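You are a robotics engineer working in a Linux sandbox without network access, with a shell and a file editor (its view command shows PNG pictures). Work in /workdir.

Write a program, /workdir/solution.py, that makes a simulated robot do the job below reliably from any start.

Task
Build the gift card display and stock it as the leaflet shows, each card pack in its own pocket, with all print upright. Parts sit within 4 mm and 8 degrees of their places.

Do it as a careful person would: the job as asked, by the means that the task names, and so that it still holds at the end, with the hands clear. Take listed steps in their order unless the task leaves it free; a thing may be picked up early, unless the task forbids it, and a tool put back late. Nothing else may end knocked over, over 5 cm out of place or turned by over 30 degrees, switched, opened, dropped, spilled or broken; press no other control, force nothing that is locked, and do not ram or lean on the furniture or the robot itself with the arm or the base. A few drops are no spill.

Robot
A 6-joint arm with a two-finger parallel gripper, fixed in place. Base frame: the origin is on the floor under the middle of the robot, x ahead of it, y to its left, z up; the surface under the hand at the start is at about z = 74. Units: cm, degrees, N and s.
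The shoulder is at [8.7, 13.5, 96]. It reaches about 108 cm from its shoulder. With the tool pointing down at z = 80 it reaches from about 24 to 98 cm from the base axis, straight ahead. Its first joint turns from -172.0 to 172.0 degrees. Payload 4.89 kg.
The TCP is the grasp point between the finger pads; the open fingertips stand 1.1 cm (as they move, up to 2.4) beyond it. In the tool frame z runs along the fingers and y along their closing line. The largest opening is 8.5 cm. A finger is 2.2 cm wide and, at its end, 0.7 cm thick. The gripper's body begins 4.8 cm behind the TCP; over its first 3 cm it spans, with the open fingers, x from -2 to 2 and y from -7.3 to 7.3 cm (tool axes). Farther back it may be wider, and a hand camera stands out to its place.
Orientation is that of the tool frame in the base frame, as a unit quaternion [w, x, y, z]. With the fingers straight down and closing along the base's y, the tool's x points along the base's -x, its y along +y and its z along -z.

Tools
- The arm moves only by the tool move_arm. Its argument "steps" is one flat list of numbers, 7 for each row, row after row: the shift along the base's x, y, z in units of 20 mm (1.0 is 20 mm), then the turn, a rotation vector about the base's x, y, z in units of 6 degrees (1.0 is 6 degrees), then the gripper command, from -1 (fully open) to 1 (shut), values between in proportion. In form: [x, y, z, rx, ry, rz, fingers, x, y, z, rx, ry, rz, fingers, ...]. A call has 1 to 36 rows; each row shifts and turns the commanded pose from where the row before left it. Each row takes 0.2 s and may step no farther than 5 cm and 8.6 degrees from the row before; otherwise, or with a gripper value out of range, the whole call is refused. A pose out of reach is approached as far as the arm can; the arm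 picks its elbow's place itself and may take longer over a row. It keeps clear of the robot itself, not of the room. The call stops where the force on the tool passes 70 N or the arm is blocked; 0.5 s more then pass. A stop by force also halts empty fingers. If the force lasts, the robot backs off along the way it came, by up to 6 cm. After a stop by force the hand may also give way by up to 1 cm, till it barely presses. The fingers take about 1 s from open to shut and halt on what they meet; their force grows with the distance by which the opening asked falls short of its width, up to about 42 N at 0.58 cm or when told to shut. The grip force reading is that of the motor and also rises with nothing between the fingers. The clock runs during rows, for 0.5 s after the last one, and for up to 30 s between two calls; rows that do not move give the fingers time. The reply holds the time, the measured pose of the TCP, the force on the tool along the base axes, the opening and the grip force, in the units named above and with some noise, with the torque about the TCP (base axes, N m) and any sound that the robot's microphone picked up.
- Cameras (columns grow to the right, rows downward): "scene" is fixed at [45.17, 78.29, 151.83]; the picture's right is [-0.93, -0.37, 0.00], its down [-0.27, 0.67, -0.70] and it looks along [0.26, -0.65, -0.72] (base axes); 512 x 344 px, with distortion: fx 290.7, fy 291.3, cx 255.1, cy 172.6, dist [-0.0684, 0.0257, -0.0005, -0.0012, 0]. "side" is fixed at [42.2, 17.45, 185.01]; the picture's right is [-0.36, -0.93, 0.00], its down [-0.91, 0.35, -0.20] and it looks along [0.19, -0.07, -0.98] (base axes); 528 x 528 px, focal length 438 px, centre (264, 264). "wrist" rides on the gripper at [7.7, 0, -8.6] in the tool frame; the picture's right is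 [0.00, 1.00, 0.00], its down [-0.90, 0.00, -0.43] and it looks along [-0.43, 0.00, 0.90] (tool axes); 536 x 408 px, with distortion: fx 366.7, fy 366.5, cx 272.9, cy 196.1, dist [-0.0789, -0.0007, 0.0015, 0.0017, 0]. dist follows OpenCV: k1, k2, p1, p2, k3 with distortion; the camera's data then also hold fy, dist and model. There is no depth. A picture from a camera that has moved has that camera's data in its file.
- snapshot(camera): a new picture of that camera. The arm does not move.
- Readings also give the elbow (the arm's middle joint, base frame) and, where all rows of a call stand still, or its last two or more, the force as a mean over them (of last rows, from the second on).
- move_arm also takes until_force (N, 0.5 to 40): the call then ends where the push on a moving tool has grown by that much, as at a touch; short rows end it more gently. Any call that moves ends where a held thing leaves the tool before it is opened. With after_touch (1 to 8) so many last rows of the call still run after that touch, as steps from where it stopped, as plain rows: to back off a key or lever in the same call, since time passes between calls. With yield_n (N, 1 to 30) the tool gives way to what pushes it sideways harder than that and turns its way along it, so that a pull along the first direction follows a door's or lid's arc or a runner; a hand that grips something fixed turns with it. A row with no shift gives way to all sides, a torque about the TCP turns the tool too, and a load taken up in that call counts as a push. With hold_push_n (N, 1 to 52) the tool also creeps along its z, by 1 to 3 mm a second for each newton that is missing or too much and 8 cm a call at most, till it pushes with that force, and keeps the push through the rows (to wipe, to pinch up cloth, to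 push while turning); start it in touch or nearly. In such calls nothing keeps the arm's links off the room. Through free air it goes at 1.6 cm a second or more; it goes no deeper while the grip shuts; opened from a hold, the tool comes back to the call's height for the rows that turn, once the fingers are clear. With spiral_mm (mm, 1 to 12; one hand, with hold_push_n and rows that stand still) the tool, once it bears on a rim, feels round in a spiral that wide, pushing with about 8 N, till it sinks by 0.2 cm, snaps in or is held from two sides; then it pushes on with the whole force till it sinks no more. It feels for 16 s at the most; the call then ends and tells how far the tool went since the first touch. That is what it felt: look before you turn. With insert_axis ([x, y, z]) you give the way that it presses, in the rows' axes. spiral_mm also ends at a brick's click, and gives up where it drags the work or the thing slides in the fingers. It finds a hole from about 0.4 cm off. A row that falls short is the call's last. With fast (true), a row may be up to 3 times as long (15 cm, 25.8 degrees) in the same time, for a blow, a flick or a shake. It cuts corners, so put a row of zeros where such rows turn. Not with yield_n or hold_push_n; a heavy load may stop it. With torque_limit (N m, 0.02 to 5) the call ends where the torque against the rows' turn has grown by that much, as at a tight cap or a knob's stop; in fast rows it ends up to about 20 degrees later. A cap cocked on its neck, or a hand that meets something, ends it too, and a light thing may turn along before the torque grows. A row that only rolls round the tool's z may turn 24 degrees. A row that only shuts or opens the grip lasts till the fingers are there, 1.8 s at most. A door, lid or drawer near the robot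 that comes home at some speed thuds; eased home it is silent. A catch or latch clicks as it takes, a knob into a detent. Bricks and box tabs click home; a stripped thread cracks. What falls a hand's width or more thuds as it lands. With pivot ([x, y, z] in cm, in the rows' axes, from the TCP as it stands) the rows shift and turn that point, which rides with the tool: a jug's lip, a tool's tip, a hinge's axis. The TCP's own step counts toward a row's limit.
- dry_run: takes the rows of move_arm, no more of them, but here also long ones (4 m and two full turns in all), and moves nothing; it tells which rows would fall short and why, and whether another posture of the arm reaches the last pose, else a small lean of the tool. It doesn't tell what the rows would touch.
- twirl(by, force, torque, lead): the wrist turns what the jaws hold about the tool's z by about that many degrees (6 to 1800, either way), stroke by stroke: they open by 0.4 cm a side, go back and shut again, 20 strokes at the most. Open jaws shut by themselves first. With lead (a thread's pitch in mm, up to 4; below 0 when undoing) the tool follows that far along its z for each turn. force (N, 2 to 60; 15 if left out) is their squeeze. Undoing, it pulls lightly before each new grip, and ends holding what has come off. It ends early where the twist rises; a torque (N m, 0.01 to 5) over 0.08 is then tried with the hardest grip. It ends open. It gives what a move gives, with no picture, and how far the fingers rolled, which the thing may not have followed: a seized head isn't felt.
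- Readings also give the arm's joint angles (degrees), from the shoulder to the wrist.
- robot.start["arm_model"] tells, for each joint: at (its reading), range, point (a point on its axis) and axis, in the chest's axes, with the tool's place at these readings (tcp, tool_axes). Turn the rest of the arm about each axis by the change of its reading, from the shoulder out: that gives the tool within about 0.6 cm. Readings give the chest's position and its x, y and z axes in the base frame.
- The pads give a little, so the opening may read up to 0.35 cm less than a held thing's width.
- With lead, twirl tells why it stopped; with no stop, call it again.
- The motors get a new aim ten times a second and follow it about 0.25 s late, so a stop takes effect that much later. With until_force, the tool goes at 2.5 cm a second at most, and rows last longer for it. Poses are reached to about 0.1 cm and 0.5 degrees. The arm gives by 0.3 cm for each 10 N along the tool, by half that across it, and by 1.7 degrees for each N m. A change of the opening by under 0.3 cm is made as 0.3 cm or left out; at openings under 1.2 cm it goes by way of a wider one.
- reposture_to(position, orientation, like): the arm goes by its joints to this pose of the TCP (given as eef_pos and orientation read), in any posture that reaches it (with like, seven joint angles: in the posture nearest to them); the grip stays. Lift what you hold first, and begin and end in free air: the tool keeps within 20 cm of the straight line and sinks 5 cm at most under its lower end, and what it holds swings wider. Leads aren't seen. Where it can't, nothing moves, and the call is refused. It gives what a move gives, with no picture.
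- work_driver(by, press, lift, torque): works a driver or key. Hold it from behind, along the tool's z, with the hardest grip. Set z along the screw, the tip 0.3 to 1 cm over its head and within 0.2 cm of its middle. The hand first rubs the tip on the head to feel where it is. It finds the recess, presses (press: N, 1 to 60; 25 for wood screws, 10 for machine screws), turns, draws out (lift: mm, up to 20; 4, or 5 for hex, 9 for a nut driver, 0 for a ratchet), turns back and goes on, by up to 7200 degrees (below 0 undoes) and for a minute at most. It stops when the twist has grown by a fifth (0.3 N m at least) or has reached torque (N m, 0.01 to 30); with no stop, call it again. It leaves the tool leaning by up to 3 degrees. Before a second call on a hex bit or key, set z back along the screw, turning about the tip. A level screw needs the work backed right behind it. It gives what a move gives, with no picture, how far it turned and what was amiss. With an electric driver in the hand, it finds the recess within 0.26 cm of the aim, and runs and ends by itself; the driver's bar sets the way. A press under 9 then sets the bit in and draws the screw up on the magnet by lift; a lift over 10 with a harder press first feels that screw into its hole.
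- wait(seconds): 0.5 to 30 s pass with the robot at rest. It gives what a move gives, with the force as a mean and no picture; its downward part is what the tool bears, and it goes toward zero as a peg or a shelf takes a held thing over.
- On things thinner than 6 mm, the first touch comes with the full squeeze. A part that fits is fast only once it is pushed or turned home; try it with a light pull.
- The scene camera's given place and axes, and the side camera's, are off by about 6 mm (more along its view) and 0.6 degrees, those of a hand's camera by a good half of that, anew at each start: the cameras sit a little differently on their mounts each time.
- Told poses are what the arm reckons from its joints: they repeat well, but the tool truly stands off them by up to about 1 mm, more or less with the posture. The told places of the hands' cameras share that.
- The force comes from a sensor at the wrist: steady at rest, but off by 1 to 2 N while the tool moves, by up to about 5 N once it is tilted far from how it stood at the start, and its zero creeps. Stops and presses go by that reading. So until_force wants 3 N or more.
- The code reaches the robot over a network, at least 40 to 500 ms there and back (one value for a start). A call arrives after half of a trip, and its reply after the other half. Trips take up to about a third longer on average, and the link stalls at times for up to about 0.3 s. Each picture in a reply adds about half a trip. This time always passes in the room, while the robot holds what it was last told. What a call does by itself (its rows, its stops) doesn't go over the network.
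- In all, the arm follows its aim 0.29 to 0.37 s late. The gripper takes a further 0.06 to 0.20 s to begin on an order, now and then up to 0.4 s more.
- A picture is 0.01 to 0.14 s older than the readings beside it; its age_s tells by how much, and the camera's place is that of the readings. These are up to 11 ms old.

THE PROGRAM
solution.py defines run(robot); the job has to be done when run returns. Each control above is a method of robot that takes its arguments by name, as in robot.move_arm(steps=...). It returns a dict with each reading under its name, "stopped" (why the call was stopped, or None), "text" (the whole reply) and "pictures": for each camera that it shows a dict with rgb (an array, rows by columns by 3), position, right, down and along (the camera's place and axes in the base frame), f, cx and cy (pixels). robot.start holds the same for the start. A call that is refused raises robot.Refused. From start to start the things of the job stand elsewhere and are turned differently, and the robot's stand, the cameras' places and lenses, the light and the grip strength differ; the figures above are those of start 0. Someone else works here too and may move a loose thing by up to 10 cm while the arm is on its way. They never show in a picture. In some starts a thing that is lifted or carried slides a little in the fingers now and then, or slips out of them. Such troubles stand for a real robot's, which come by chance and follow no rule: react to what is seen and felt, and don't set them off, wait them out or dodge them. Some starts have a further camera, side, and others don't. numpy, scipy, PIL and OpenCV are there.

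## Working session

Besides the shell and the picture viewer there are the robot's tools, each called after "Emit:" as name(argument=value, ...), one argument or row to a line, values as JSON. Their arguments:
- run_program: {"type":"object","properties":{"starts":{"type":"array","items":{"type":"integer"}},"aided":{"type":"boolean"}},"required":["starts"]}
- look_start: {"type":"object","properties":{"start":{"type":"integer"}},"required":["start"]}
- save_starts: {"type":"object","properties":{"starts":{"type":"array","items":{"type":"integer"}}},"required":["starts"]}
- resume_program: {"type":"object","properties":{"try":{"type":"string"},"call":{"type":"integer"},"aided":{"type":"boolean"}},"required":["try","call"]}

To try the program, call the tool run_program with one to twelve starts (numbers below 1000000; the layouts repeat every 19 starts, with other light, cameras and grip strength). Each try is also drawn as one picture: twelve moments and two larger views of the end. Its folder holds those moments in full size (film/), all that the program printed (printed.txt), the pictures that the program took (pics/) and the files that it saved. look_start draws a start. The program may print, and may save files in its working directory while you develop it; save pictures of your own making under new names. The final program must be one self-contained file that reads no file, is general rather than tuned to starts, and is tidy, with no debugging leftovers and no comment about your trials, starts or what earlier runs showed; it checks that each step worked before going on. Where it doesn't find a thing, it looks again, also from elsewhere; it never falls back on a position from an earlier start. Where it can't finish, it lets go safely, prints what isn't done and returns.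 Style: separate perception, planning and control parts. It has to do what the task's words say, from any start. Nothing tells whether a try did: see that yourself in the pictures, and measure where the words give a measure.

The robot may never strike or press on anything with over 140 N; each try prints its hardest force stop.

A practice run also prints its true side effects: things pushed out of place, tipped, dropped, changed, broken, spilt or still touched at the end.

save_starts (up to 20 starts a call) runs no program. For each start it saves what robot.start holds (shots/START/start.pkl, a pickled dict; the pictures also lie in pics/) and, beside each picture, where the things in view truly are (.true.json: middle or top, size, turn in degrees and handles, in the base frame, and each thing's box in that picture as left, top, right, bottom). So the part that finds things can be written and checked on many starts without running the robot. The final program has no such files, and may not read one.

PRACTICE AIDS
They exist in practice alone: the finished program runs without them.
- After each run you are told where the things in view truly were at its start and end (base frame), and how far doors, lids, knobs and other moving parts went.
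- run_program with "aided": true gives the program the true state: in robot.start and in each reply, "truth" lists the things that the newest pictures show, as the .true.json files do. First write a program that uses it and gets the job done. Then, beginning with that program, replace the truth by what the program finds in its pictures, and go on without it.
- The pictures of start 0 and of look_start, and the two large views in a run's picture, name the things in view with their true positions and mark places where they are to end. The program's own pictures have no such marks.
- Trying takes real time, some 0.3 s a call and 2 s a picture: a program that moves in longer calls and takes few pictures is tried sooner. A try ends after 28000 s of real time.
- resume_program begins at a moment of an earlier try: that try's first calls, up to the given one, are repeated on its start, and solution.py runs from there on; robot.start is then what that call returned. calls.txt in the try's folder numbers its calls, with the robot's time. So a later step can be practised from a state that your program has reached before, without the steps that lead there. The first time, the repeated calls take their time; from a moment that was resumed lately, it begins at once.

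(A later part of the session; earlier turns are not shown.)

```bash
cd /workdir/dev; wc -l src/*.py; cat src/10_geometry.py src/20_shapes.py src/30_hand.py
```

```text
   85 src/10_geometry.py
  163 src/20_shapes.py
   39 src/30_hand.py
  318 src/40_edges.py
  137 src/50_finder.py
  248 src/55_scene.py
  173 src/60_kinematics.py
  319 src/70_planner.py
  109 src/80_control.py
  389 src/90_job.py
 1980 total
"""Builds the gift card display and stocks it as its leaflet shows.

Lengths are in cm and angles in degrees. A pose is a 4 x 4 matrix; a part's own frame has its
origin in the middle of its foot, x along its length, y through its thickness and z up.
"""
import itertools
from collections import Counter
from contextlib import suppress
from dataclasses import dataclass, field, replace
from functools import lru_cache

import cv2
import numpy as np
from scipy.optimize import linear_sum_assignment
from scipy.spatial.transform import Rotation

# ======================================================================================
# Geometry
# ======================================================================================

UP = np.array([0.0, 0.0, 1.0])


def frame(at=(0, 0, 0), turn=(0, 0, 0)):
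    """The pose with this origin and this rotation vector."""
    pose = np.eye(4)
    pose[:3, :3] = cv2.Rodrigues(np.radians(np.asarray(turn, float)))[0]
    pose[:3, 3] = at
    return pose


HALF_TURN = frame(turn=180 * UP)


def inverse(pose):
    out = np.eye(4)
    out[:3, :3] = pose[:3, :3].T
    out[:3, 3] = -pose[:3, :3].T @ pose[:3, 3]
    return out


def carried(pose, points):
    return np.asarray(points, float) @ pose[:3, :3].T + pose[:3, 3]


def shifted(pose, shift):
    out = pose.copy()
    out[:3, 3] += shift
    return out


def turn_of(pose):
    return Rotation.from_matrix(pose[:3, :3]).as_rotvec(degrees=True)


def offset(start, end):
    """Shift and turn from one pose to another, as six numbers in the axes of the first."""
    step = inverse(start) @ end
    return np.concatenate([step[:3, 3], turn_of(step)])


def nudged(pose, step):
    return pose @ frame(step[:3], step[3:])


def unit(vector):
    return vector / (np.linalg.norm(vector, axis=-1, keepdims=True) + 1e-12)


def angle_between(first, second):
    return float(np.degrees(np.arccos(np.clip(unit(first) @ unit(second), -1, 1))))


def wrapped(angle):
    return (angle + 180) % 360 - 180


def heading_of(direction):
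    return float(np.degrees(np.arctan2(direction[1], direction[0])))


def grid(*axes):
    return np.array(list(itertools.product(*axes)), float)


# ======================================================================================
# The kit: shapes of the parts and their seats in the display
# ======================================================================================

def box(x, y, z):
    return [(x[0], y[0], z[0]), (x[1], y[1], z[1])]


def loop(corners):
    return list(zip(corners, corners[1:] + corners[:1]))


def level_rim(x, y, z):
    return loop([(x[0], y[0], z), (x[1], y[0], z), (x[1], y[1], z), (x[0], y[1], z)])


def slab_edges(outline, thickness):
    """The edges of an outline in x and z that is drawn out along y."""
    front, back = ([(x, side * thickness / 2, z) for x, z in outline] for side in (-1, 1))
    return loop(front) + loop(back) + list(zip(front, back))


def oblong(length, height):
    return [(-length / 2, 0), (length / 2, 0), (length / 2, height), (-length / 2, height)]


def mirrored(half):
    return half + [(-x, z) for x, z in reversed(half)]


class Shape:
    """A rigid part: boxes that fill it, and points along the edges that a camera can see."""

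    def __init__(self, boxes, edges, spacing=0.45):
        self.boxes = np.array(boxes, float)
        self.low, self.high = self.boxes[:, 0].min(0), self.boxes[:, 1].max(0)
        self.middle = (self.low + self.high) / 2
        self.size = self.high - self.low
        points, directions, numbers = [], [], []
        for number, (start, end) in enumerate(np.array(edges, float)):
            length = np.linalg.norm(end - start)
            if length > 0.35:
                count = max(3, round(length / spacing))
                points += [start + (end - start) * (i + 1) / (count + 1) for i in range(count)]
                directions += [(end - start) / length] * count
                numbers += [number] * count
        self.points, self.directions = np.array(points), np.array(directions)
        self.edge_numbers = np.array(numbers)
        self.skin = np.vstack([self.points[::2], np.array(edges, float)[:, 0]])
        self.core = self.middle + grid(np.linspace(-0.4, 0.4, 9), [0], (-0.35, -0.1, 0.15, 0.35)) * self.size

    def gaps(self, points):
        """The distance of each point from the part, below zero inside it."""
        beyond = np.maximum(self.boxes[:, 0] - points[:, None], points[:, None] - self.boxes[:, 1])
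        return (np.linalg.norm(np.maximum(beyond, 0), axis=2) + np.minimum(beyond.max(2), 0)).min(1)

    def spans(self, points):
        """Which points lie in the box round the part."""
        return (np.abs(points - self.middle) < self.size / 2).all(1)

    def rest(self, tilt):
        """The pose with this tilt that stands centred on the origin."""
        pose = frame(turn=tilt)
        return shifted(pose, np.abs(pose[2, :3]) @ self.size / 2 * UP - carried(pose, self.middle))


TABLE_HEIGHT = 74.0
BASE_TOP = 2.6
SLOT_FLOOR = 0.7
SIDE_X, SIDE_Y, STRIP_Y = 10.1, 0.8, -8.4
NOTCHES = [(-5.55, 3.3), (-0.75, 6.5), (4.05, 9.7)]
FORK_X, FORK_FLOOR = 6.75, 12.7
SHELF_LIP, POCKET_X, POCKET_FLOOR = 0.8, 4.82, 1.2
HEADER_TAB = 1.2
RACK_FLOOR = 0.5
LEAFLET_REST = frame((0, 0, 0.45), (-30, 0, 0))
PLAN_MIDDLE, PLAN_SCALE = (10.08, 4.43), 0.354


def base_shape():
    slots = [((x - 0.42, x + 0.42), (SIDE_Y - 7.79, SIDE_Y + 7.79)) for x in (-SIDE_X, SIDE_X)]
    slots.append(((-8.55, 8.55), (STRIP_Y - 0.22, STRIP_Y + 0.22)))
    edges = slab_edges(oblong(25.0, BASE_TOP), 19.4)
    for x, y in slots:
        edges += level_rim(x, y, BASE_TOP - 0.15)
    low, top = (0, BASE_TOP), BASE_TOP - 0.15
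    boxes = [box((-12.5, 12.5), (-9.7, 9.7), (0, top)),
             box((-12.5, -10.67), (-9.7, 9.7), low), box((10.67, 12.5), (-9.7, 9.7), low),
             box((-9.53, 9.53), (-8.03, 9.7), low), box((-12.5, 12.5), (8.7, 9.7), low),
             box((-12.5, 12.5), (-9.7, -8.77), low)]
    return Shape(boxes, edges, spacing=0.8)


def side_shape():
    columns = [(-7.75, NOTCHES[0][1] + 1.4)]
    for (x, floor), riser in zip(NOTCHES, (NOTCHES[1][1] + 1.4, NOTCHES[2][1] + 1.4, 14.9)):
        columns += [(x - 1.37, floor), (x + 1.37, riser)]
    columns += [(FORK_X - 0.26, FORK_FLOOR), (FORK_X + 0.26, 14.9), (7.75, 0)]
    outline, boxes = [(-7.75, 0)], []
    for number, ((left, top), (right, _)) in enumerate(zip(columns, columns[1:])):
        boxes.append(box((left, right), (-0.4, 0.4), (0, top)))
        if number % 2:
            outline += [(left, top), (right, top)]
        else:
            outline += [(left, top - 0.2), (left + 0.2, top), (right - 0.2, top), (right, top - 0.2)]
    return Shape(boxes, slab_edges(outline + [(7.75, 0)], 0.8))


def shelf_shape():
    edges = slab_edges(mirrored([(10.6, SHELF_LIP), (10.6, 0.3), (10.9, 0), (11.2, 0), (11.2, 3.2)]), 2.6)
    length, width = (-11.2, 11.2), (-1.3, 1.3)
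    boxes = [box(length, width, (SHELF_LIP, POCKET_FLOOR))]
    for flare, top in ((0.0, 3.05), (0.15, 3.2)):
        half_length, half_width, walls = 4.38 + flare, 0.88 + flare, (SHELF_LIP, top)
        boxes.append(box((half_length - POCKET_X, POCKET_X - half_length), width, walls))
        for side in (-1, 1):
            pocket = (side * POCKET_X - half_length, side * POCKET_X + half_length), (-half_width, half_width)
            edges += level_rim(*pocket, top if flare else POCKET_FLOOR)
            edges += [] if flare else level_rim(*pocket, top)[1::2]
            boxes += [box(sorted((side * (POCKET_X + half_length), side * 11.2)), width, walls),
                      box(length, sorted((side * half_width, side * 1.3)), walls)]
    boxes += [box(sorted((side * 10.6, side * 11.2)), width, (0, SHELF_LIP)) for side in (-1, 1)]
    return Shape(boxes, edges)


def plain_shape(length, thickness, height, spacing=0.45):
    boxes = [box((-length / 2, length / 2), (-thickness / 2, thickness / 2), (0, height))]
    return Shape(boxes, slab_edges(oblong(length, height), thickness), spacing)


def pack_shape():
    """Its edges are rounded, so they show a little inside its box."""
    outline = [(x, z + 0.02) for x, z in oblong(8.55, 5.36)]
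    return Shape([box((-4.3, 4.3), (-0.8, 0.8), (0, 5.4))], slab_edges(outline, 1.57))


def header_shape():
    outline = mirrored([(9.4, 0), (9.6, 0.2), (9.6, HEADER_TAB), (11.7, HEADER_TAB), (11.7, 10.6)])
    boxes = [box((-11.7, 11.7), (-0.2, 0.2), (HEADER_TAB, 10.6)), box((-9.6, 9.6), (-0.2, 0.2), (0, 10.6))]
    return Shape(boxes, slab_edges(outline, 0.4), spacing=0.6)


def leaflet_shape():
    plan = [(PLAN_MIDDLE[0] + x * PLAN_SCALE, -0.15, PLAN_MIDDLE[1] + y * PLAN_SCALE)
            for x, y in ((-12.5, -9.7), (12.5, -9.7), (12.5, 9.7), (-12.5, 9.7))]
    sheet = [(x, -0.15, z) for x, z in oblong(42.0, 29.7)]
    return Shape([box((-21, 21), (-0.15, 0.15), (0, 29.7))], loop(sheet) + loop(plan), spacing=1.0)


BASE, SIDE, SHELF, HEADER = base_shape(), side_shape(), shelf_shape(), header_shape()
PACK, STRIP = pack_shape(), plain_shape(17.0, 0.4, 4.6)
SIDE_RACK, SIGN_RACK = plain_shape(12.0, 9.0, 2.0), plain_shape(14.0, 8.5, 2.0)
LEAFLET = leaflet_shape()
PRINTED = PACK, STRIP, HEADER
RACKS = {SIDE: (SIDE_RACK, 2.5), HEADER: (SIGN_RACK, 2.1), STRIP: (SIGN_RACK, 2.1)}


def flips(shape):
    """The half turns that lay a shape's box onto itself, beginning with none."""
    turns = [(0, 0, 0), (0, 0, 180), (0, 180, 0), (180, 0, 0)]
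    return [frame(shape.middle, turn) @ frame(-shape.middle) for turn in turns]


# ======================================================================================
# The hand's shape
# ======================================================================================

FULL_OPENING = 8.5
CAMERA_MOUNT = frame((7.7, 0, -8.67)) @ frame(turn=(0, -25.5, 0)) @ frame(turn=(0, 0, 90))
POINTING_DOWN = frame(turn=(0, 180, 0))


def link_angle(opening):
    return np.arcsin((opening / 2 - 0.49) / 5.715)


def fingertip(opening):
    """How far the fingertips stand beyond the TCP."""
    return 1.1 + 5.5 * (np.cos(link_angle(opening)) - np.cos(link_angle(FULL_OPENING)))


@lru_cache(maxsize=None)
def hand_spheres(opening):
    """Spheres (x, y, z, radius) in the tool frame that fill the gripper and its camera."""
    face, tip = opening / 2, fingertip(opening)
    swing = link_angle(FULL_OPENING) - link_angle(opening) - 0.13
    heel, knuckle = (face + 0.8, tip - 4.45), (face + 2.55, tip - 4.95)
    crank = (3.06 + 3.18 * np.cos(swing), -8.35 + 3.18 * np.sin(swing))
    bars = [((face + 0.35, tip - 0.35), (face + 0.35, tip - 3.5), 6, (-0.75, 0, 0.75), 0.35),
            ((face + 0.9, tip - 1.25), (face + 0.9, tip - 4.4), 7, (-0.4, 0.4), 0.47),
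            (heel, knuckle, 4, (-1.2, -0.4, 0.4, 1.2), 0.62),
            (knuckle, crank, 6, (-0.8, 0, 0.8), 0.65),
            (heel, (1.27, -7.7), 6, (-1.3, 0, 1.3), 0.65),
            ((3.06, -8.35), crank, 3, (-0.6, 0.6), 0.8)]
    spheres = [(x, side * y, z, radius) for start, end, count, columns, radius in bars
               for y, z in np.linspace(start, end, count) for x in columns for side in (-1, 1)]
    spheres += [(0, y, -9.3, 3.1) for y in (-1.2, 1.2)] + [(0, 0, z, 4.3) for z in (-12, -15, -18, -21)]
    spheres += [(8.2, y, -10.0, 2.3) for y in (-0.5, 0.5)] + [(5.0, 0, -11.8, 1.6)]
    spheres += [(-4.5, y, z, 1.75) for y in (-0.6, 0.6) for z in (-9.5, -11.3)]
    return np.array(spheres)
```

```bash
cd /workdir/dev; cat src/90_job.py
```

```text
class Hand:
    """Takes the gripper, its camera and the part that it holds round the known things."""

    def __init__(self, arm, router, scene):
        self.arm, self.router, self.scene = arm, router, scene
        self.part, self.hold = None, None

    @property
    def body(self):
        spheres = hand_spheres(round(self.arm.opening, 1))
        return np.vstack([spheres, skin_spheres(self.part.shape, self.hold)]) if self.part else spheres

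    def travel(self, goal, room=-1.0):
        """Goes to the goal; False if there is no way, or if there isn't that much room there."""
        things = self.scene.known(self.part)
        if goal is None or self.router.room([goal], self.body, things) < room:
            return False
        waypoints = self.router.route(self.arm.tool, goal, self.body, things)
        stopped = waypoints and self.arm.follow(waypoints, *((3.0, 7.0) if self.part else (4.0, 8.0)))
        if stopped:
            raise Trouble(f'the arm stopped on its way: {stopped}')
        return bool(waypoints)

    def look(self, target, views, count=1):
        """Pictures of the target from the first views (distance, heading, slant) that the hand can get to."""
        reached = (self.arm.picture() for view in views if self.travel(viewpoint(target, *view), 1.5))
        return list(itertools.islice(reached, count))

    def measure(self, **known):
        """Takes a picture and sees how the part lies in the hand; gives the picture and whether the part shows."""
        if self.arm.opening < 0.2:
            raise Trouble(f'the {self.part.name} has slipped out')
        picture = self.arm.picture()
        self.part.pose = picture.tool @ self.hold
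        seen = self.scene.hold_in(picture, self.part, **known)
        self.hold = inverse(picture.tool) @ self.part.pose
        return picture, seen

    def let_go(self, opening, back):
        self.arm.grip(opening)
        self.part = None
        self.arm.feel(-back * self.arm.tool[:3, 2], 12, 0.5)

    def rise(self):
        """Lifts the empty hand over the things round it and opens it."""
        tool = self.arm.tool
        tops = [thing.heights[1] for thing in self.scene.known(self.scene.leaflet)
                if np.linalg.norm((thing.middle - tool[:3, 3])[:2]) < 20]
        clear = self.router.raised(tool, hand_spheres(FULL_OPENING), TABLE_HEIGHT + max([6, *tops]) + 1, 0)
        if not self.travel(clear):
            self.arm.feel(8 * UP, self.arm.TOUCH, 0.5)
        self.arm.grip(FULL_OPENING)


# ======================================================================================
# Control: looking round
# ======================================================================================

SURVEYS = [[((44, -2), 60, -5, 10), ((48, 38), 60, 45, 12), ((78, 38), 54, 65, 22), ((86, 14), 56, 0, 32),
            ((86, -14), 56, -15, 32), ((64, 20), 52, -70, 22), ((76, -40), 54, -70, 22), ((46, -42), 60, -55, 12),
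            ((62, -28), 52, 70, 22)],
           [((40, -30), 54, -100, 15), ((70, -44), 54, -35, 28), ((72, -14), 52, -75, 25), ((90, 0), 58, 0, 38),
            ((72, 14), 52, 75, 25), ((70, 44), 54, 25, 28), ((40, 30), 54, 100, 15), ((46, 0), 52, 60, 18)]]
BASE_VIEWS = [[(36, 100, 15), (36, 0, 15), (36, -100, 15), (34, 0, 50)],
              [(40, 55, 25), (40, -55, 25), (42, 0, 35), (32, 20, 20)]]


class Lookout:
    """Takes the pictures that the scene needs, and more from elsewhere where something isn't found."""

    def __init__(self, hand):
        self.hand, self.scene, self.seats = hand, hand.scene, []

    @property
    def display(self):
        return [self.scene.base] + [seat.part for seat in self.seats if seat.part]

    @property
    def loose(self):
        return [part for part in self.scene.known(*self.display) if part in self.scene.parts]

    def survey(self, views):
        return [picture for spot, *view in views for picture in self.hand.look((*spot, TABLE_HEIGHT + 2), [view])]

    def look_round(self, spot, distance=42):
        """Pictures of a spot from the robot's side and from both hands."""
        bearing, pictures = heading_of(spot - self.hand.router.kinematics.origin), []
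        for turn in (75, 0, -75):
            views = [(distance + farther, bearing + share * turn, slant) for share in (1, 0.7, 0.4)
                     for farther in (0, 8) for slant in (28, 40, 15, 52)]
            pictures += self.hand.look(spot, views)
        return pictures

    def take_stock(self):
        """Finds all things and reads the leaflet."""
        scene, pictures = self.scene, []
        for views, close_views in zip(SURVEYS, BASE_VIEWS):
            pictures += self.survey(views)
            scene.sketch(pictures)
            if scene.base.pose is not None:
                pictures += self.hand.look(scene.base.middle + 1.3 * UP, close_views, len(close_views))
                if calibrate(scene.camera, pictures, scene.base):
                    break
        else:
            raise Trouble('the base is not found')
        scene.leaflet.pose = None
        scene.find_missing(pictures)
        if scene.missing():
            pictures = self.survey(SURVEYS[1])
            scene.find_missing(pictures, fallen=True)
        if scene.leaflet.pose is None:
            raise Trouble('the leaflet is not found')
        plan = scene.read_plan(pictures) or scene.read_plan(self.look_round(scene.leaflet.middle, 50))
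        if plan is None:
            raise Trouble('the leaflet cannot be read')
        self.seats = assembly_order(scene.base, plan)

    def view_display(self, target, turns=(0,)):
        """Pictures of the display from its front, turned by so much."""
        ahead = heading_of(self.scene.base.pose[:3, 1])
        return [picture for turn in turns for picture in self.hand.look(target, [
            (distance, ahead + turn + aside, slant) for aside in (0, 25, -25, 60, -60)
            for distance in (34, 40) for slant in (45, 35, 25)])]

    def sits(self, seat, part, pictures):
        """Whether the pictures show the part in the seat, with its print upright and to the front."""
        self.scene.find_at(part, pictures, seat.pose)
        self.scene.face_print(part, pictures, either_way_up=True, enough=0.16)
        return seat.turn_of(part) is not None

    def check(self, seat, part):
        """Notes a part as seated if it is seen in its seat."""
        target = carried(self.scene.base.pose, seat.local[:3, 3] / 2 + 5 * UP)
        for turns in ((0,), (40, -40)):
            pictures = self.view_display(target, turns)
            self.scene.register(pictures, self.display)
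            if self.sits(seat, part, pictures):
                seat.part = part
                return
        raise Trouble(f'the {seat.name} is not in its seat')

    def check_stopover(self, part):
        if not self.scene.refit(part, self.look_round(part.middle, 36), freedom(part, 0.8)):
            raise Trouble(f'the {part.name} does not stand as it was put')

    def inspect(self):
        """Looks over the whole display, and counts a seat as empty again if its part is no longer in it."""
        pictures = self.view_display(self.scene.base.middle + 7 * UP, (35, -35, 0))
        self.scene.register(pictures, self.display)
        for seat in self.seats:
            if seat.part and seat.shape in PRINTED and not self.sits(seat, seat.part, pictures):
                seat.part = None

    def review(self, spot, *suspects):
        """Finds again whatever has moved or fallen round a spot; a part may have fallen into its seat."""
        scene, middle = self.scene, self.scene.base.middle
        front = self.view_display(middle + 4 * UP)
        if not scene.register(front, self.display) and not scene.relocate(self.look_round(middle, 50), self.display):
            raise Trouble('the display is lost from sight')
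        pictures = self.look_round(np.append(spot[:2], TABLE_HEIGHT + 2))
        scene.forget_moved([part for part in self.loose if part in suspects], pictures, scene.SURE)
        scene.forget_moved(self.loose, pictures, scene.LIKELY)
        scene.forget_moved(self.display[1:], front, scene.LIKELY)
        for seat in self.seats:
            if seat.part and seat.part.pose is None:
                seat.part = None
            part = next(filter(seat.takes, scene.missing()), None)
            if part and seat.ready:
                scene.find_at(part, front, seat.pose)
        scene.find_missing(pictures, [(centre - 30, centre + 30) for centre in spot[:2]], fallen=True)
        for views in SURVEYS:
            if scene.missing():
                scene.find_missing(self.survey(views), fallen=True)


# ======================================================================================
# Control: the job
# ======================================================================================

class Job:
    """Fills the seats in their order, and takes up again what goes wrong."""

    ROUNDS, MOST_ATTEMPTS = 2, 12
    NUDGES = (0, 0), (0, 0), (0, 0.12), (0, -0.12)

    def __init__(self, robot):
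        self.scene, kinematics = Scene(), Kinematics(robot.start)
        self.arm, self.router = Arm(robot, kinematics, self.scene.camera), Router(kinematics)
        self.planner, self.hand = Planner(self.router), Hand(self.arm, self.router, self.scene)
        self.lookout = Lookout(self.hand)
        self.attempts, self.vouched, self.home = Counter(), set(), None

    def confirm(self, part, shift):
        """Sees from here that the part is where it was, unless other views have just vouched for it."""
        if not self.scene.refit(part, [self.arm.picture()], freedom(part, shift)) and part not in self.vouched:
            raise Trouble(f'the {part.name} has moved')

    def approach(self, part, pick):
        """Brings the open fingers in line with the part, looking at it on the way."""
        arm, stand = self.arm, shifted(pick.entry(part), pick.stand_off)
        if not self.hand.travel(stand):
            raise Trouble(f'there is no way to the {part.name}')
        self.confirm(part, 0.8)
        arm.grip(pick.opening)
        if arm.creep(pick.entry(part)):
            arm.creep(stand)
            raise Trouble(f'the hand met something on its way to the {part.name}')
        self.confirm(part, 0.5)
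        if np.abs(offset(arm.tool, pick.entry(part)) / (0.25, 0.25, 1, 1.5, 1.5, 1.5)).max() > 1:
            arm.align(np.eye(4), pick.entry(part))

    def take(self, part, pick):
        arm, hand = self.arm, self.hand
        self.approach(part, pick)
        if arm.feel(pick.grip(part)[:3, 3] - arm.tool[:3, 3], arm.TOUCH, 0.5):
            hand.let_go(pick.opening, pick.back)
            raise Trouble(f'the fingers met something at the {part.name}')
        arm.grip(0.0)
        if abs(arm.opening - pick.grasp.width) > 0.3:
            hand.let_go(pick.opening, pick.back)
            raise Trouble(f'the {part.name} is not in the grip')
        self.home = Seat(f'old place of the {part.name}', part.shape, part.pose)
        hand.part, hand.hold = part, pick.grasp.squared(inverse(arm.tool) @ part.pose)
        stopped = arm.slide(pick.lift * UP, 0.6)
        if stopped:
            raise Trouble(f'the {part.name} did not come up: {stopped}')
        if not hand.measure(fresh=True)[1] and part not in self.vouched:
            arm.feel(-pick.lift * UP, arm.TOUCH)
            part.pose = self.home.pose
            hand.let_go(pick.opening, pick.back)
            raise Trouble(f'the {part.name} is not held as it should be')

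    def plan_drop(self, seat, turn):
        part = self.hand.part
        drop = self.planner.drop(part, self.hand.hold, self.arm.opening, seat.pose @ turn, self.scene.known(part))
        if drop is None:
            raise Trouble(f'the hand has no room at the {seat.name}')
        return drop

    def measure(self, seat, pressed=False):
        """Sees how the part lies in the hand and where the display stands from here."""
        picture, _ = self.hand.measure(pressed=pressed)
        if seat.base and not self.scene.register([picture], self.lookout.display):
            raise Trouble('the display has moved')
        for support in seat.supports:
            if support.shape is SHELF:
                self.scene.refit(support.part, [picture], (0.25, 0.15, 0.05, 0.1, 0.1, 0.5))

    def heights(self, seat, turn):
        """How high the points of the held part are over where they belong."""
        skin = self.hand.part.shape.skin
        return (carried(self.arm.tool @ self.hand.hold, skin) - carried(seat.pose @ turn, skin))[:, 2]

    def ease(self, seat, idle):
        """Presses a caught part lightly to feel where it rests, and shifts it away from there."""
        arm, axes = self.arm, seat.pose[:3, :3]
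        arm.slide(-0.35 * UP)
        force, torque = (arm.load - idle) @ axes
        if force[2] > 3:
            moment = torque - np.cross(arm.tool[:3, :3] @ self.hand.hold[:3, 3] @ axes, force)
            away = np.clip([4 * moment[1] / self.hand.part.shape.size[0], 3 * force[1]] / force[2], -1, 1)
            arm.slide(0.3 * UP + 0.12 * axes[:, :2] @ away)

    def lower(self, seat, turn, drop):
        """Lowers the held part from over its seat; tells whether it gets deep enough to be let go."""
        arm, idle = self.arm, self.arm.load
        for _ in range(4):
            depth = self.heights(seat, turn).mean() - (drop.release or -0.15)
            bears = bool(arm.feel(-depth * UP, 15 if drop.in_slot else 6) or (arm.load - idle)[0, 2] > 5)
            self.measure(seat, pressed=bears)
            heights = self.heights(seat, turn)
            if heights.max() < 0.9 + (0 if bears else drop.release):
                return True
            if not (bears and drop.in_slot) or np.ptp(heights) > 0.7:
                break
            self.ease(seat, idle)
        return False

    def put(self, seat, turn):
        """Brings the held part into the seat and lets it go there."""
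        arm, hand = self.arm, self.hand

        def over_seat(height, nudge=(0, 0)):
            return shifted(seat.pose @ turn, seat.pose[:3, :2] @ nudge + height * UP)

        drop = self.plan_drop(seat, turn)
        if not hand.travel(over_seat(drop.hover + self.planner.ARRIVAL) @ inverse(hand.hold)):
            raise Trouble(f'there is no way to the {seat.name}')
        for attempt, nudge in enumerate(self.NUDGES):
            self.measure(seat, pressed=attempt > 0)
            drop = self.plan_drop(seat, turn)
            arm.align(hand.hold, over_seat(drop.hover + 0.2))
            self.measure(seat)
            arm.align(hand.hold, over_seat(drop.hover, nudge))
            if self.lower(seat, turn, drop):
                hand.part.pose = seat.pose @ turn
                hand.let_go(drop.opening, drop.back)
                return
            arm.slide((drop.hover + 1.0 - self.heights(seat, turn).min()) * UP, 0.6)
        raise Trouble(f'the {hand.part.name} did not go in')

    def empty_hand(self):
        """Puts a held part back where it stood; failing that, lowers it till it rests and lets it go."""
        arm, hand = self.arm, self.hand
        if hand.part:
            arm.grip(0.0)
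            with suppress(Trouble):
                if arm.opening > 0.2:
                    self.put(self.home, np.eye(4))
        if hand.part:
            hand.part.pose = arm.tool @ hand.hold
            hand.part.forget()
            if arm.opening > 0.2:
                arm.feel((TABLE_HEIGHT - lowest(placed(arm.tool, hand.body))) * UP, 5, 0.5)
                hand.let_go(min(arm.opening + 1.0, FULL_OPENING), 3.0)
            hand.part = None

    def recover(self, part, before, grasp):
        """Empties the hand and finds out what is where now; if the part is as before, its grasp gets the blame."""
        self.empty_hand()
        self.hand.rise()
        self.lookout.review(carried(part.last_seen if part.pose is None else part.pose, part.shape.middle), part)
        if part.pose is not None and np.abs(offset(before, part.pose) / (1, 1, 1, 8, 8, 8)).max() < 0.5:
            self.vouched.add(part)
            self.planner.failures[part, grasp] += 1
        else:
            self.vouched.discard(part)

    def carry_out(self, transfer, seat):
        self.take(transfer.part, transfer.pick)
        self.put(transfer.seat, transfer.turn)
        self.hand.rise()
        if transfer.seat is seat:
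            self.lookout.check(seat, transfer.part)
        else:
            self.lookout.check_stopover(transfer.part)

    def advance(self, seat):
        """Takes the next step toward filling the seat, and looks again if that goes wrong."""
        parts = list(filter(seat.takes, self.lookout.loose))
        arrived = [part for part in parts if seat.turn_of(part) is not None]
        transfer = None if arrived else self.planner.plan(seat, self.lookout.loose, self.scene.known())
        part = transfer.part if transfer else (arrived or parts)[0]
        before = part.pose
        self.attempts[seat] += 1 if transfer else 4
        try:
            if arrived:
                self.lookout.check(seat, part)
            elif transfer:
                self.carry_out(transfer, seat)
            else:
                raise Trouble(f'no grasp is found for the {seat.name}')
        except Trouble as trouble:
            print(f'Looking again, as {trouble}.')
            self.recover(part, before, transfer and transfer.pick.grasp)

    def empty_seats(self):
        return [seat for seat in self.lookout.seats if not seat.part]

    def next_seat(self):
        """The first empty seat that can be filled."""
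        return next((seat for seat in self.lookout.seats if seat.ready and self.attempts[seat] < self.MOST_ATTEMPTS
                     and any(map(seat.takes, self.lookout.loose))), None)

    def work(self):
        self.lookout.take_stock()
        for rounds_left in reversed(range(self.ROUNDS)):
            self.attempts.clear()
            for seat in iter(self.next_seat, None):
                self.advance(seat)
            self.lookout.inspect()
            if not self.empty_seats():
                return
            if rounds_left:
                self.lookout.review(self.scene.base.middle)
        raise Trouble('all attempts are used up')


def run(robot):
    job = Job(robot)
    try:
        job.work()
        print('The display is built and stocked.')
    except Trouble as trouble:
        job.empty_hand()
        with suppress(Trouble):
            job.hand.rise()
        undone = ', '.join(seat.name for seat in job.empty_seats()) or 'everything'
        print(f'Stopped, as {trouble}. Not done: {undone}.')
```

```bash
cd /workdir/dev; cat src/70_planner.py
```

```text
# ======================================================================================
# Planning: seats, grasps and transfers
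# ======================================================================================

@dataclass(eq=False)
class Seat:
    """A place for a part: its pose in the base's frame, or in the robot's if it isn't in the display."""
    name: str
    shape: Shape
    local: np.ndarray
    base: Thing = None
    supports: list = field(default_factory=list)
    colour: str = None
    part: Thing = None
    detour: float = 0.0

    def takes(self, part):
        return part.shape is self.shape and self.colour in (None, part.colour)

    @property
    def ready(self):
        return not self.part and all(support.part for support in self.supports)

    @property
    def turns(self):
        """The ways round in which a part may sit here."""
        return [np.eye(4), HALF_TURN] if self.base and self.shape in (SHELF, PACK) else [np.eye(4)]

    @property
    def pose(self):
        """Where the seat is, going by how the parts that carry it truly stand."""
        nominal, drifts = self.base.pose @ self.local if self.base else self.local, []
        for support in self.supports:
            if support.part:
                ideal = self.base.pose @ support.local
                touch = np.clip(carried(inverse(ideal), nominal[:3, 3]), support.shape.low, support.shape.high)
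                drifts.append(carried(support.part.pose, touch) - carried(ideal, touch))
        return shifted(nominal, np.mean(drifts, axis=0) * (1, 1, 0)) if drifts else nominal

    def turn_of(self, part):
        """The way round in which the part stands here; None if it isn't well in its place."""
        for turn in self.turns if self.takes(part) and part.pose is not None else ():
            centre = frame(self.shape.middle)
            miss = offset(self.pose @ centre, part.pose @ turn @ centre)
            if np.linalg.norm(miss[:3]) < 0.35 and np.linalg.norm(miss[3:]) < 5:
                return turn
        return None


def assembly_order(base, plan):
    """The seats in the leaflet's order."""
    names = {-1: 'left', 1: 'right'}
    sides = [Seat(f'{names[way]} side', SIDE, frame((way * SIDE_X, SIDE_Y, SLOT_FLOOR), 90 * UP), base)
             for way in names]
    shelves = [Seat(f'shelf {row + 1}', SHELF, frame((0, SIDE_Y + x, SLOT_FLOOR + floor - SHELF_LIP)), base, sides)
               for row, (x, floor) in enumerate(NOTCHES)]
    packs = [Seat(f'{plan[row, way]} pack', PACK, shelves[row].local @ frame((way * POCKET_X, 0, POCKET_FLOOR)),
                  base, [shelves[row]], plan[row, way]) for row in (2, 1, 0) for way in names]
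    header = Seat('header', HEADER, frame((0, SIDE_Y + FORK_X, SLOT_FLOOR + FORK_FLOOR - HEADER_TAB)), base, sides)
    return [*sides, *shelves, *packs, header, Seat('strip', STRIP, frame((0, STRIP_Y, SLOT_FLOOR)), base)]


@dataclass(eq=False)
class Grasp:
    """The frame of the fingertips in a part's own frame, and the width that they close on."""
    tips: np.ndarray
    width: float
    cost: float

    def tool(self, pose, roll=0.0):
        """The tool's pose on a part at this pose; a roll leans it out of the plane of the pads."""
        return pose @ self.tips @ frame((0, 0, -0.5), (roll, 0, 0)) @ frame((0, 0, 0.5 - fingertip(self.width)))

    @property
    def hold(self):
        return inverse(self.tool(np.eye(4)))

    def squared(self, hold):
        """A part's pose in the tool once the pads have drawn it into their plane."""
        step = offset(np.eye(4), hold @ inverse(self.hold)) * (1, 0, 1, 0, 1, 0)
        return frame(step[:3], step[3:]) @ self.hold


def face_grasps(shape):
    """Grasps on the two broad faces. The camera is on the side of the near end; pitch leans the hand that way."""
    half, top = shape.size[0] / 2, shape.size[2]
    if shape is SIDE:
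        spots = [(way, x, z, pitch, cost + (way > 0) * 0.5) for way in (-1, 1)
                 for pitch in (0, 15, 30, 45, 60, -15, -30)
                 for x, z, cost in ((1.65, 7.9, 0), (6.4, 11.9, 1.5), (-3.15, 5.2, 2))]
    elif shape is SHELF:
        spots = [(way, x, 1.2, pitch, abs(x) / 4) for way in (-1, 1) for x in (0, -3, 3, -6, 6)
                 for pitch in (0, 15, 30, -15, -30, -45)]
    elif shape is PACK:
        spots = [(way, way * x, top - 1.6, pitch, abs(x) / 2) for way in (-1, 1) for x in (0, 2.6, -2.6)
                 for pitch in (0, 15, 30, 45, 60, -15, -30, -45)]
    else:
        depth = 3.0 if shape is HEADER else 0.9
        ends = (6.5, 0), (6, 15), (5, 30), (4, 45), (3.5, 60), (3.2, 72), (7, -15), (7, -30), (9, -45), (3, 0)
        spots = [(way, way * (half - end), top - depth - max(pitch, 0) / 80, pitch, 3 * (end == 3))
                 for way in (-1, 1) for end, pitch in ends]
    return [Grasp(frame((x, 0, z), (0, way * pitch, 0)) @ frame(turn=(way > 0) * 180 * UP) @ POINTING_DOWN,
                  shape.size[1], cost) for way, x, z, pitch, cost in spots]


def edge_grasps(shape):
    """Grasps across a part that lies on either face, with the hand leaning to the end that is to come up."""
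    x_axis, y_axis, _ = np.eye(3)
    if shape is SIDE:
        spots = [((4.185, 0, 8.6), 7.13, UP, 0.0), ((6.585, 0, 11.6), 2.33, UP, 0.5)]
    else:
        low, high = SHELF_LIP * (shape is SHELF), shape.size[2]
        spots = [((way * share * shape.size[0], 0, (low + high) / 2), high - low, way * x_axis, 4 * abs(share))
                 for way in (-1, 1) for share in (0, 0.15, 0.3, -0.15)]
    thin, found = shape.size[1] < 1, []
    for (spot, width, end, cost), face, lean, way in itertools.product(spots, (-1, 1), (45, 30, 18, 60, 0), (-1, 1)):
        sine, cosine = np.sin(np.radians(lean)), np.cos(np.radians(lean))
        along, closing = -(cosine * face * y_axis + sine * end), way * face * np.cross(y_axis, end)
        tips = frame(spot + face * y_axis * ((0.05 if thin else 0.25) + 1.1 * sine - shape.size[1] / 2))
        tips[:3, :3] = np.column_stack([np.cross(closing, along), closing, along])
        found.append(Grasp(tips, width, 2 + cost + 0.5 * (way < 0) + (lean / 10 if thin else abs(lean - 40) / 30)))
    return found


@lru_cache(maxsize=None)
def grasps(shape):
    found = face_grasps(shape)
    if shape in (PACK, SHELF, STRIP):
        over = frame((0, 0, SHELF_LIP * (shape is SHELF))) @ flips(shape)[2]
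        found += [replace(grasp, tips=over @ grasp.tips, cost=grasp.cost + 1) for grasp in found]
    return found if shape is HEADER else found + edge_grasps(shape)


@dataclass
class Pick:
    """How to take a part: the fingers come in with this opening, from this far back along the tool.

    Before that the hand stands off by a further shift to look.
    """
    grasp: Grasp
    roll: float
    opening: float
    back: float
    lift: float
    stand_off: np.ndarray = None

    def grip(self, part):
        return self.grasp.tool(part.pose, self.roll)

    def entry(self, part):
        return self.grip(part) @ frame((0, 0, -self.back))


@dataclass
class Drop:
    """How to set a part down: from the hover height to the release height, both over its place."""
    hover: float
    release: float
    opening: float
    back: float
    in_slot: bool


@dataclass
class Transfer:
    part: Thing
    pick: Pick
    seat: Seat
    turn: np.ndarray


class Planner:
    """Chooses grasps that are in reach and keep clear of things, where a part is taken and where it goes."""

    ROOM, ARRIVAL, MOST_TILT, HIGHEST_RELEASE, SPARE = 0.22, 2.2, 91, 1.65, 3.0

    def __init__(self, router):
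        self.router, self.kinematics = router, router.kinematics
        self.failures = Counter()

    def reaches(self, *tools):
        return self.kinematics.reaches(*tools, spare=self.SPARE)

    def way_out(self, tool, opening, part, others):
        """How far the open hand backs off to be clear of the part, and its least room on that way."""
        hand = hand_spheres(round(opening, 1))
        back = next((back for back in np.arange(1.0, 20, 0.5)
                     if clearance(placed(tool @ frame((0, 0, -back)), hand_spheres(0.0)), [part]) > 0.8), 20.0)
        tools = [tool @ frame((0, 0, -step)) for step in np.linspace(0, back, 5)]
        if clearance(np.vstack([placed(step, hand) for step in tools]), [part]) < 0.1:
            return back, -1.0
        return back, self.router.room(tools, hand, others)

    @staticmethod
    def hover_height(shape, pose, others):
        """The height over its place from which a part comes between the things round it."""
        return next((height + 0.1 for height in np.arange(7, 0.9, -0.1)
                     if clearance(skin_spheres(shape, shifted(pose, height * UP)), others) < 0.45), 1.0)

    def stand_off(self, entry, opening, things):
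        """The shift from the entry to a pose with room for the open hand and a free way in; None if there is none."""
        inward = unit((self.kinematics.origin - entry[:3, 3]) * (1, 1, 0))
        for pull, back, rise in itertools.product((0, 2, 5), (4, 7, 10, 14), (0, 3, 6)):
            shift = pull * inward - back * entry[:3, 2] + rise * UP
            stand = shifted(entry, shift)
            if (self.reaches(stand) and self.router.room([stand], hand_spheres(FULL_OPENING), things) > 1.5
                    and self.router.room_along(stand, entry, hand_spheres(round(opening, 1)), things) > self.ROOM):
                return shift
        return None

    def pick(self, part, grasp, roll, lift, others):
        """The pick with the most room for the fingers, or None."""
        grip, options = grasp.tool(part.pose, roll), []
        if not self.reaches(grip, shifted(grip, lift * UP)):
            return None
        for slack in (2.0, 1.4, 0.9):
            opening = min(FULL_OPENING, grasp.width + slack + abs(roll) / 25)
            back, room = self.way_out(grip, opening, part, others)
            options.append((min(room, slack / 2), Pick(grasp, roll, opening, back, lift)))
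        room, pick = max(options, key=lambda option: option[0])
        if room > self.ROOM:
            pick.stand_off = self.stand_off(pick.entry(part), pick.opening, [part, *others])
        return None if pick.stand_off is None else pick

    def drop(self, part, hold, width, pose, others, spare=0.0):
        """The deepest release of a part, held at this pose in the tool, that the hand has room for; or None."""
        tool = pose @ inverse(hold)
        if not self.kinematics.reaches(tool, spare=spare):
            return None
        hover = self.hover_height(part.shape, pose, others)
        if not self.kinematics.reaches(shifted(tool, (hover + self.ARRIVAL + 0.8) * UP), spare=spare):
            return None
        in_slot = [(release, 0.7, self.ROOM - 0.07 * release) for release in np.arange(0, self.HIGHEST_RELEASE, 0.1)]
        for release, slack, need in in_slot if hover > 2 else ((0, 1.6, 0.8), (0, 0.7, self.ROOM)):
            opening = float(np.clip(width + slack, 1.3, FULL_OPENING))
            there = replace(part, pose=shifted(pose, release * UP))
            back, room = self.way_out(shifted(tool, release * UP), opening, there, others)
            if room > need:
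                return Drop(hover, release, opening, back, hover > 2)
        return None

    def strain(self, tool):
        """What it costs to tilt the tool and to wind the wrist that far."""
        tilt = angle_between(tool[:3, 2], -UP)
        if tilt > self.MOST_TILT:
            return np.inf
        return tilt / 30 + max(0.0, tilt - 62) / 8 + abs(self.kinematics.attitude(tool)[3]) / 400

    def ending(self, part, grasp, seats, others):
        """The cheapest of the seats for a part in this grasp, as (cost, seat, turn)."""
        goals = [(seat.detour + self.strain(grasp.tool(seat.pose @ turn)), seat, turn)
                 for seat in seats for turn in seat.turns]
        best = np.inf, None, None
        for cost, seat, turn in sorted(goals, key=lambda goal: goal[0]):
            drop = cost < best[0] and self.drop(part, grasp.hold, grasp.width, seat.pose @ turn, others, self.SPARE)
            if drop and cost + drop.release < best[0]:
                best = cost + drop.release, seat, turn
        return best

    def transfer(self, part, seats, others):
        """The best way to take the part and put it in one of the seats; None if there is none."""
        lift = self.hover_height(part.shape, part.pose, others)
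        rolls = (0, 2, -2, 4, -4, 6, -6) if lift > 1.5 else (0, 6, -6, 11, -11, 16, -16, 22, -22)
        strains = [(grasp.cost + self.strain(grasp.tool(part.pose)) + 2 * self.failures[part, grasp], grasp)
                   for grasp in grasps(part.shape)]
        choices = [(cost + abs(roll) * 2 / rolls[1], grasp, roll) for cost, grasp in strains for roll in rolls]
        endings, best = {}, (np.inf, None)
        for cost, grasp, roll in sorted(choices, key=lambda choice: choice[0]):
            if cost >= best[0]:
                break
            if grasp not in endings:
                endings[grasp] = self.ending(part, grasp, seats, others)
            extra, seat, turn = endings[grasp]
            pick = cost + extra < best[0] and self.pick(part, grasp, roll, lift + 0.3, others)
            if pick:
                best = cost + extra, Transfer(part, pick, seat, turn)
        return best[1]

    def free_spots(self, near, others):
        """A few roomy spots on the table, at a handy distance from the robot."""
        spots = grid(np.arange(36, 81, 3), np.arange(-48, 49, 3), [TABLE_HEIGHT])
        spots = spots[np.abs(np.linalg.norm((spots - self.kinematics.origin)[:, :2], axis=1) - 60) < 13]
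        rooms = np.array([clearance(np.array([[*spot + 2 * UP, 0]]), others, 22.0) for spot in spots])
        merits, chosen = rooms - 0.08 * np.linalg.norm(spots - near, axis=1), []
        for _ in range(3):
            chosen.append(spots[merits.argmax()])
            merits[np.linalg.norm(spots - chosen[-1], axis=1) < 8] = -np.inf
        return chosen

    def stopovers(self, part, seat, others):
        """Places where a part can be put for a new grasp: upright if it can be, else on its end, else flat."""
        upright, on_end = part.pose[2, 2] > 0.9, abs(part.pose[2, 0]) > 0.9
        ends = [] if upright or on_end else [(0, 90, 0), (0, -90, 0)]
        if part.shape in RACKS:
            return [Seat('slot of the strip', STRIP, seat.local @ turn @ STRIP.rest(tilt), seat.base)
                    for turn in (np.eye(4), HALF_TURN) for tilt in ends if part.shape is STRIP]
        tilts = [(0, 0, 0), *ends, (90, 0, 0), (-90, 0, 0)][:1 if upright else None]
        return [Seat('free spot', part.shape, frame(spot, yaw * UP) @ part.shape.rest(tilt),
                     detour=rank + 20 * bool(tilt[1]) + 40 * bool(tilt[0]))
                for rank, spot in enumerate(self.free_spots(part.middle, others))
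                for yaw in range(0, 360, 45) for tilt in tilts]

    def plan(self, seat, loose, things):
        """The next transfer toward filling the seat, or None.

        A part goes there directly, else to a stopover; failing that, a part that hems it in is moved away.
        """
        parts = sorted(filter(seat.takes, loose), key=lambda part: np.linalg.norm(part.middle - self.kinematics.origin))
        gaps = {other: clearance(skin_spheres(other.shape, other.pose), parts, 9.0) for other in loose
                if other not in parts and other.shape not in RACKS}
        neighbours = sorted((other for other in gaps if gaps[other] < 9.0), key=gaps.get)
        for direct, part in [*itertools.product((True, False), parts), *itertools.product([False], neighbours)]:
            others = [thing for thing in things if thing is not part]
            transfer = self.transfer(part, [seat] if direct else self.stopovers(part, seat, others), others)
            if transfer:
                return transfer
        return None
```

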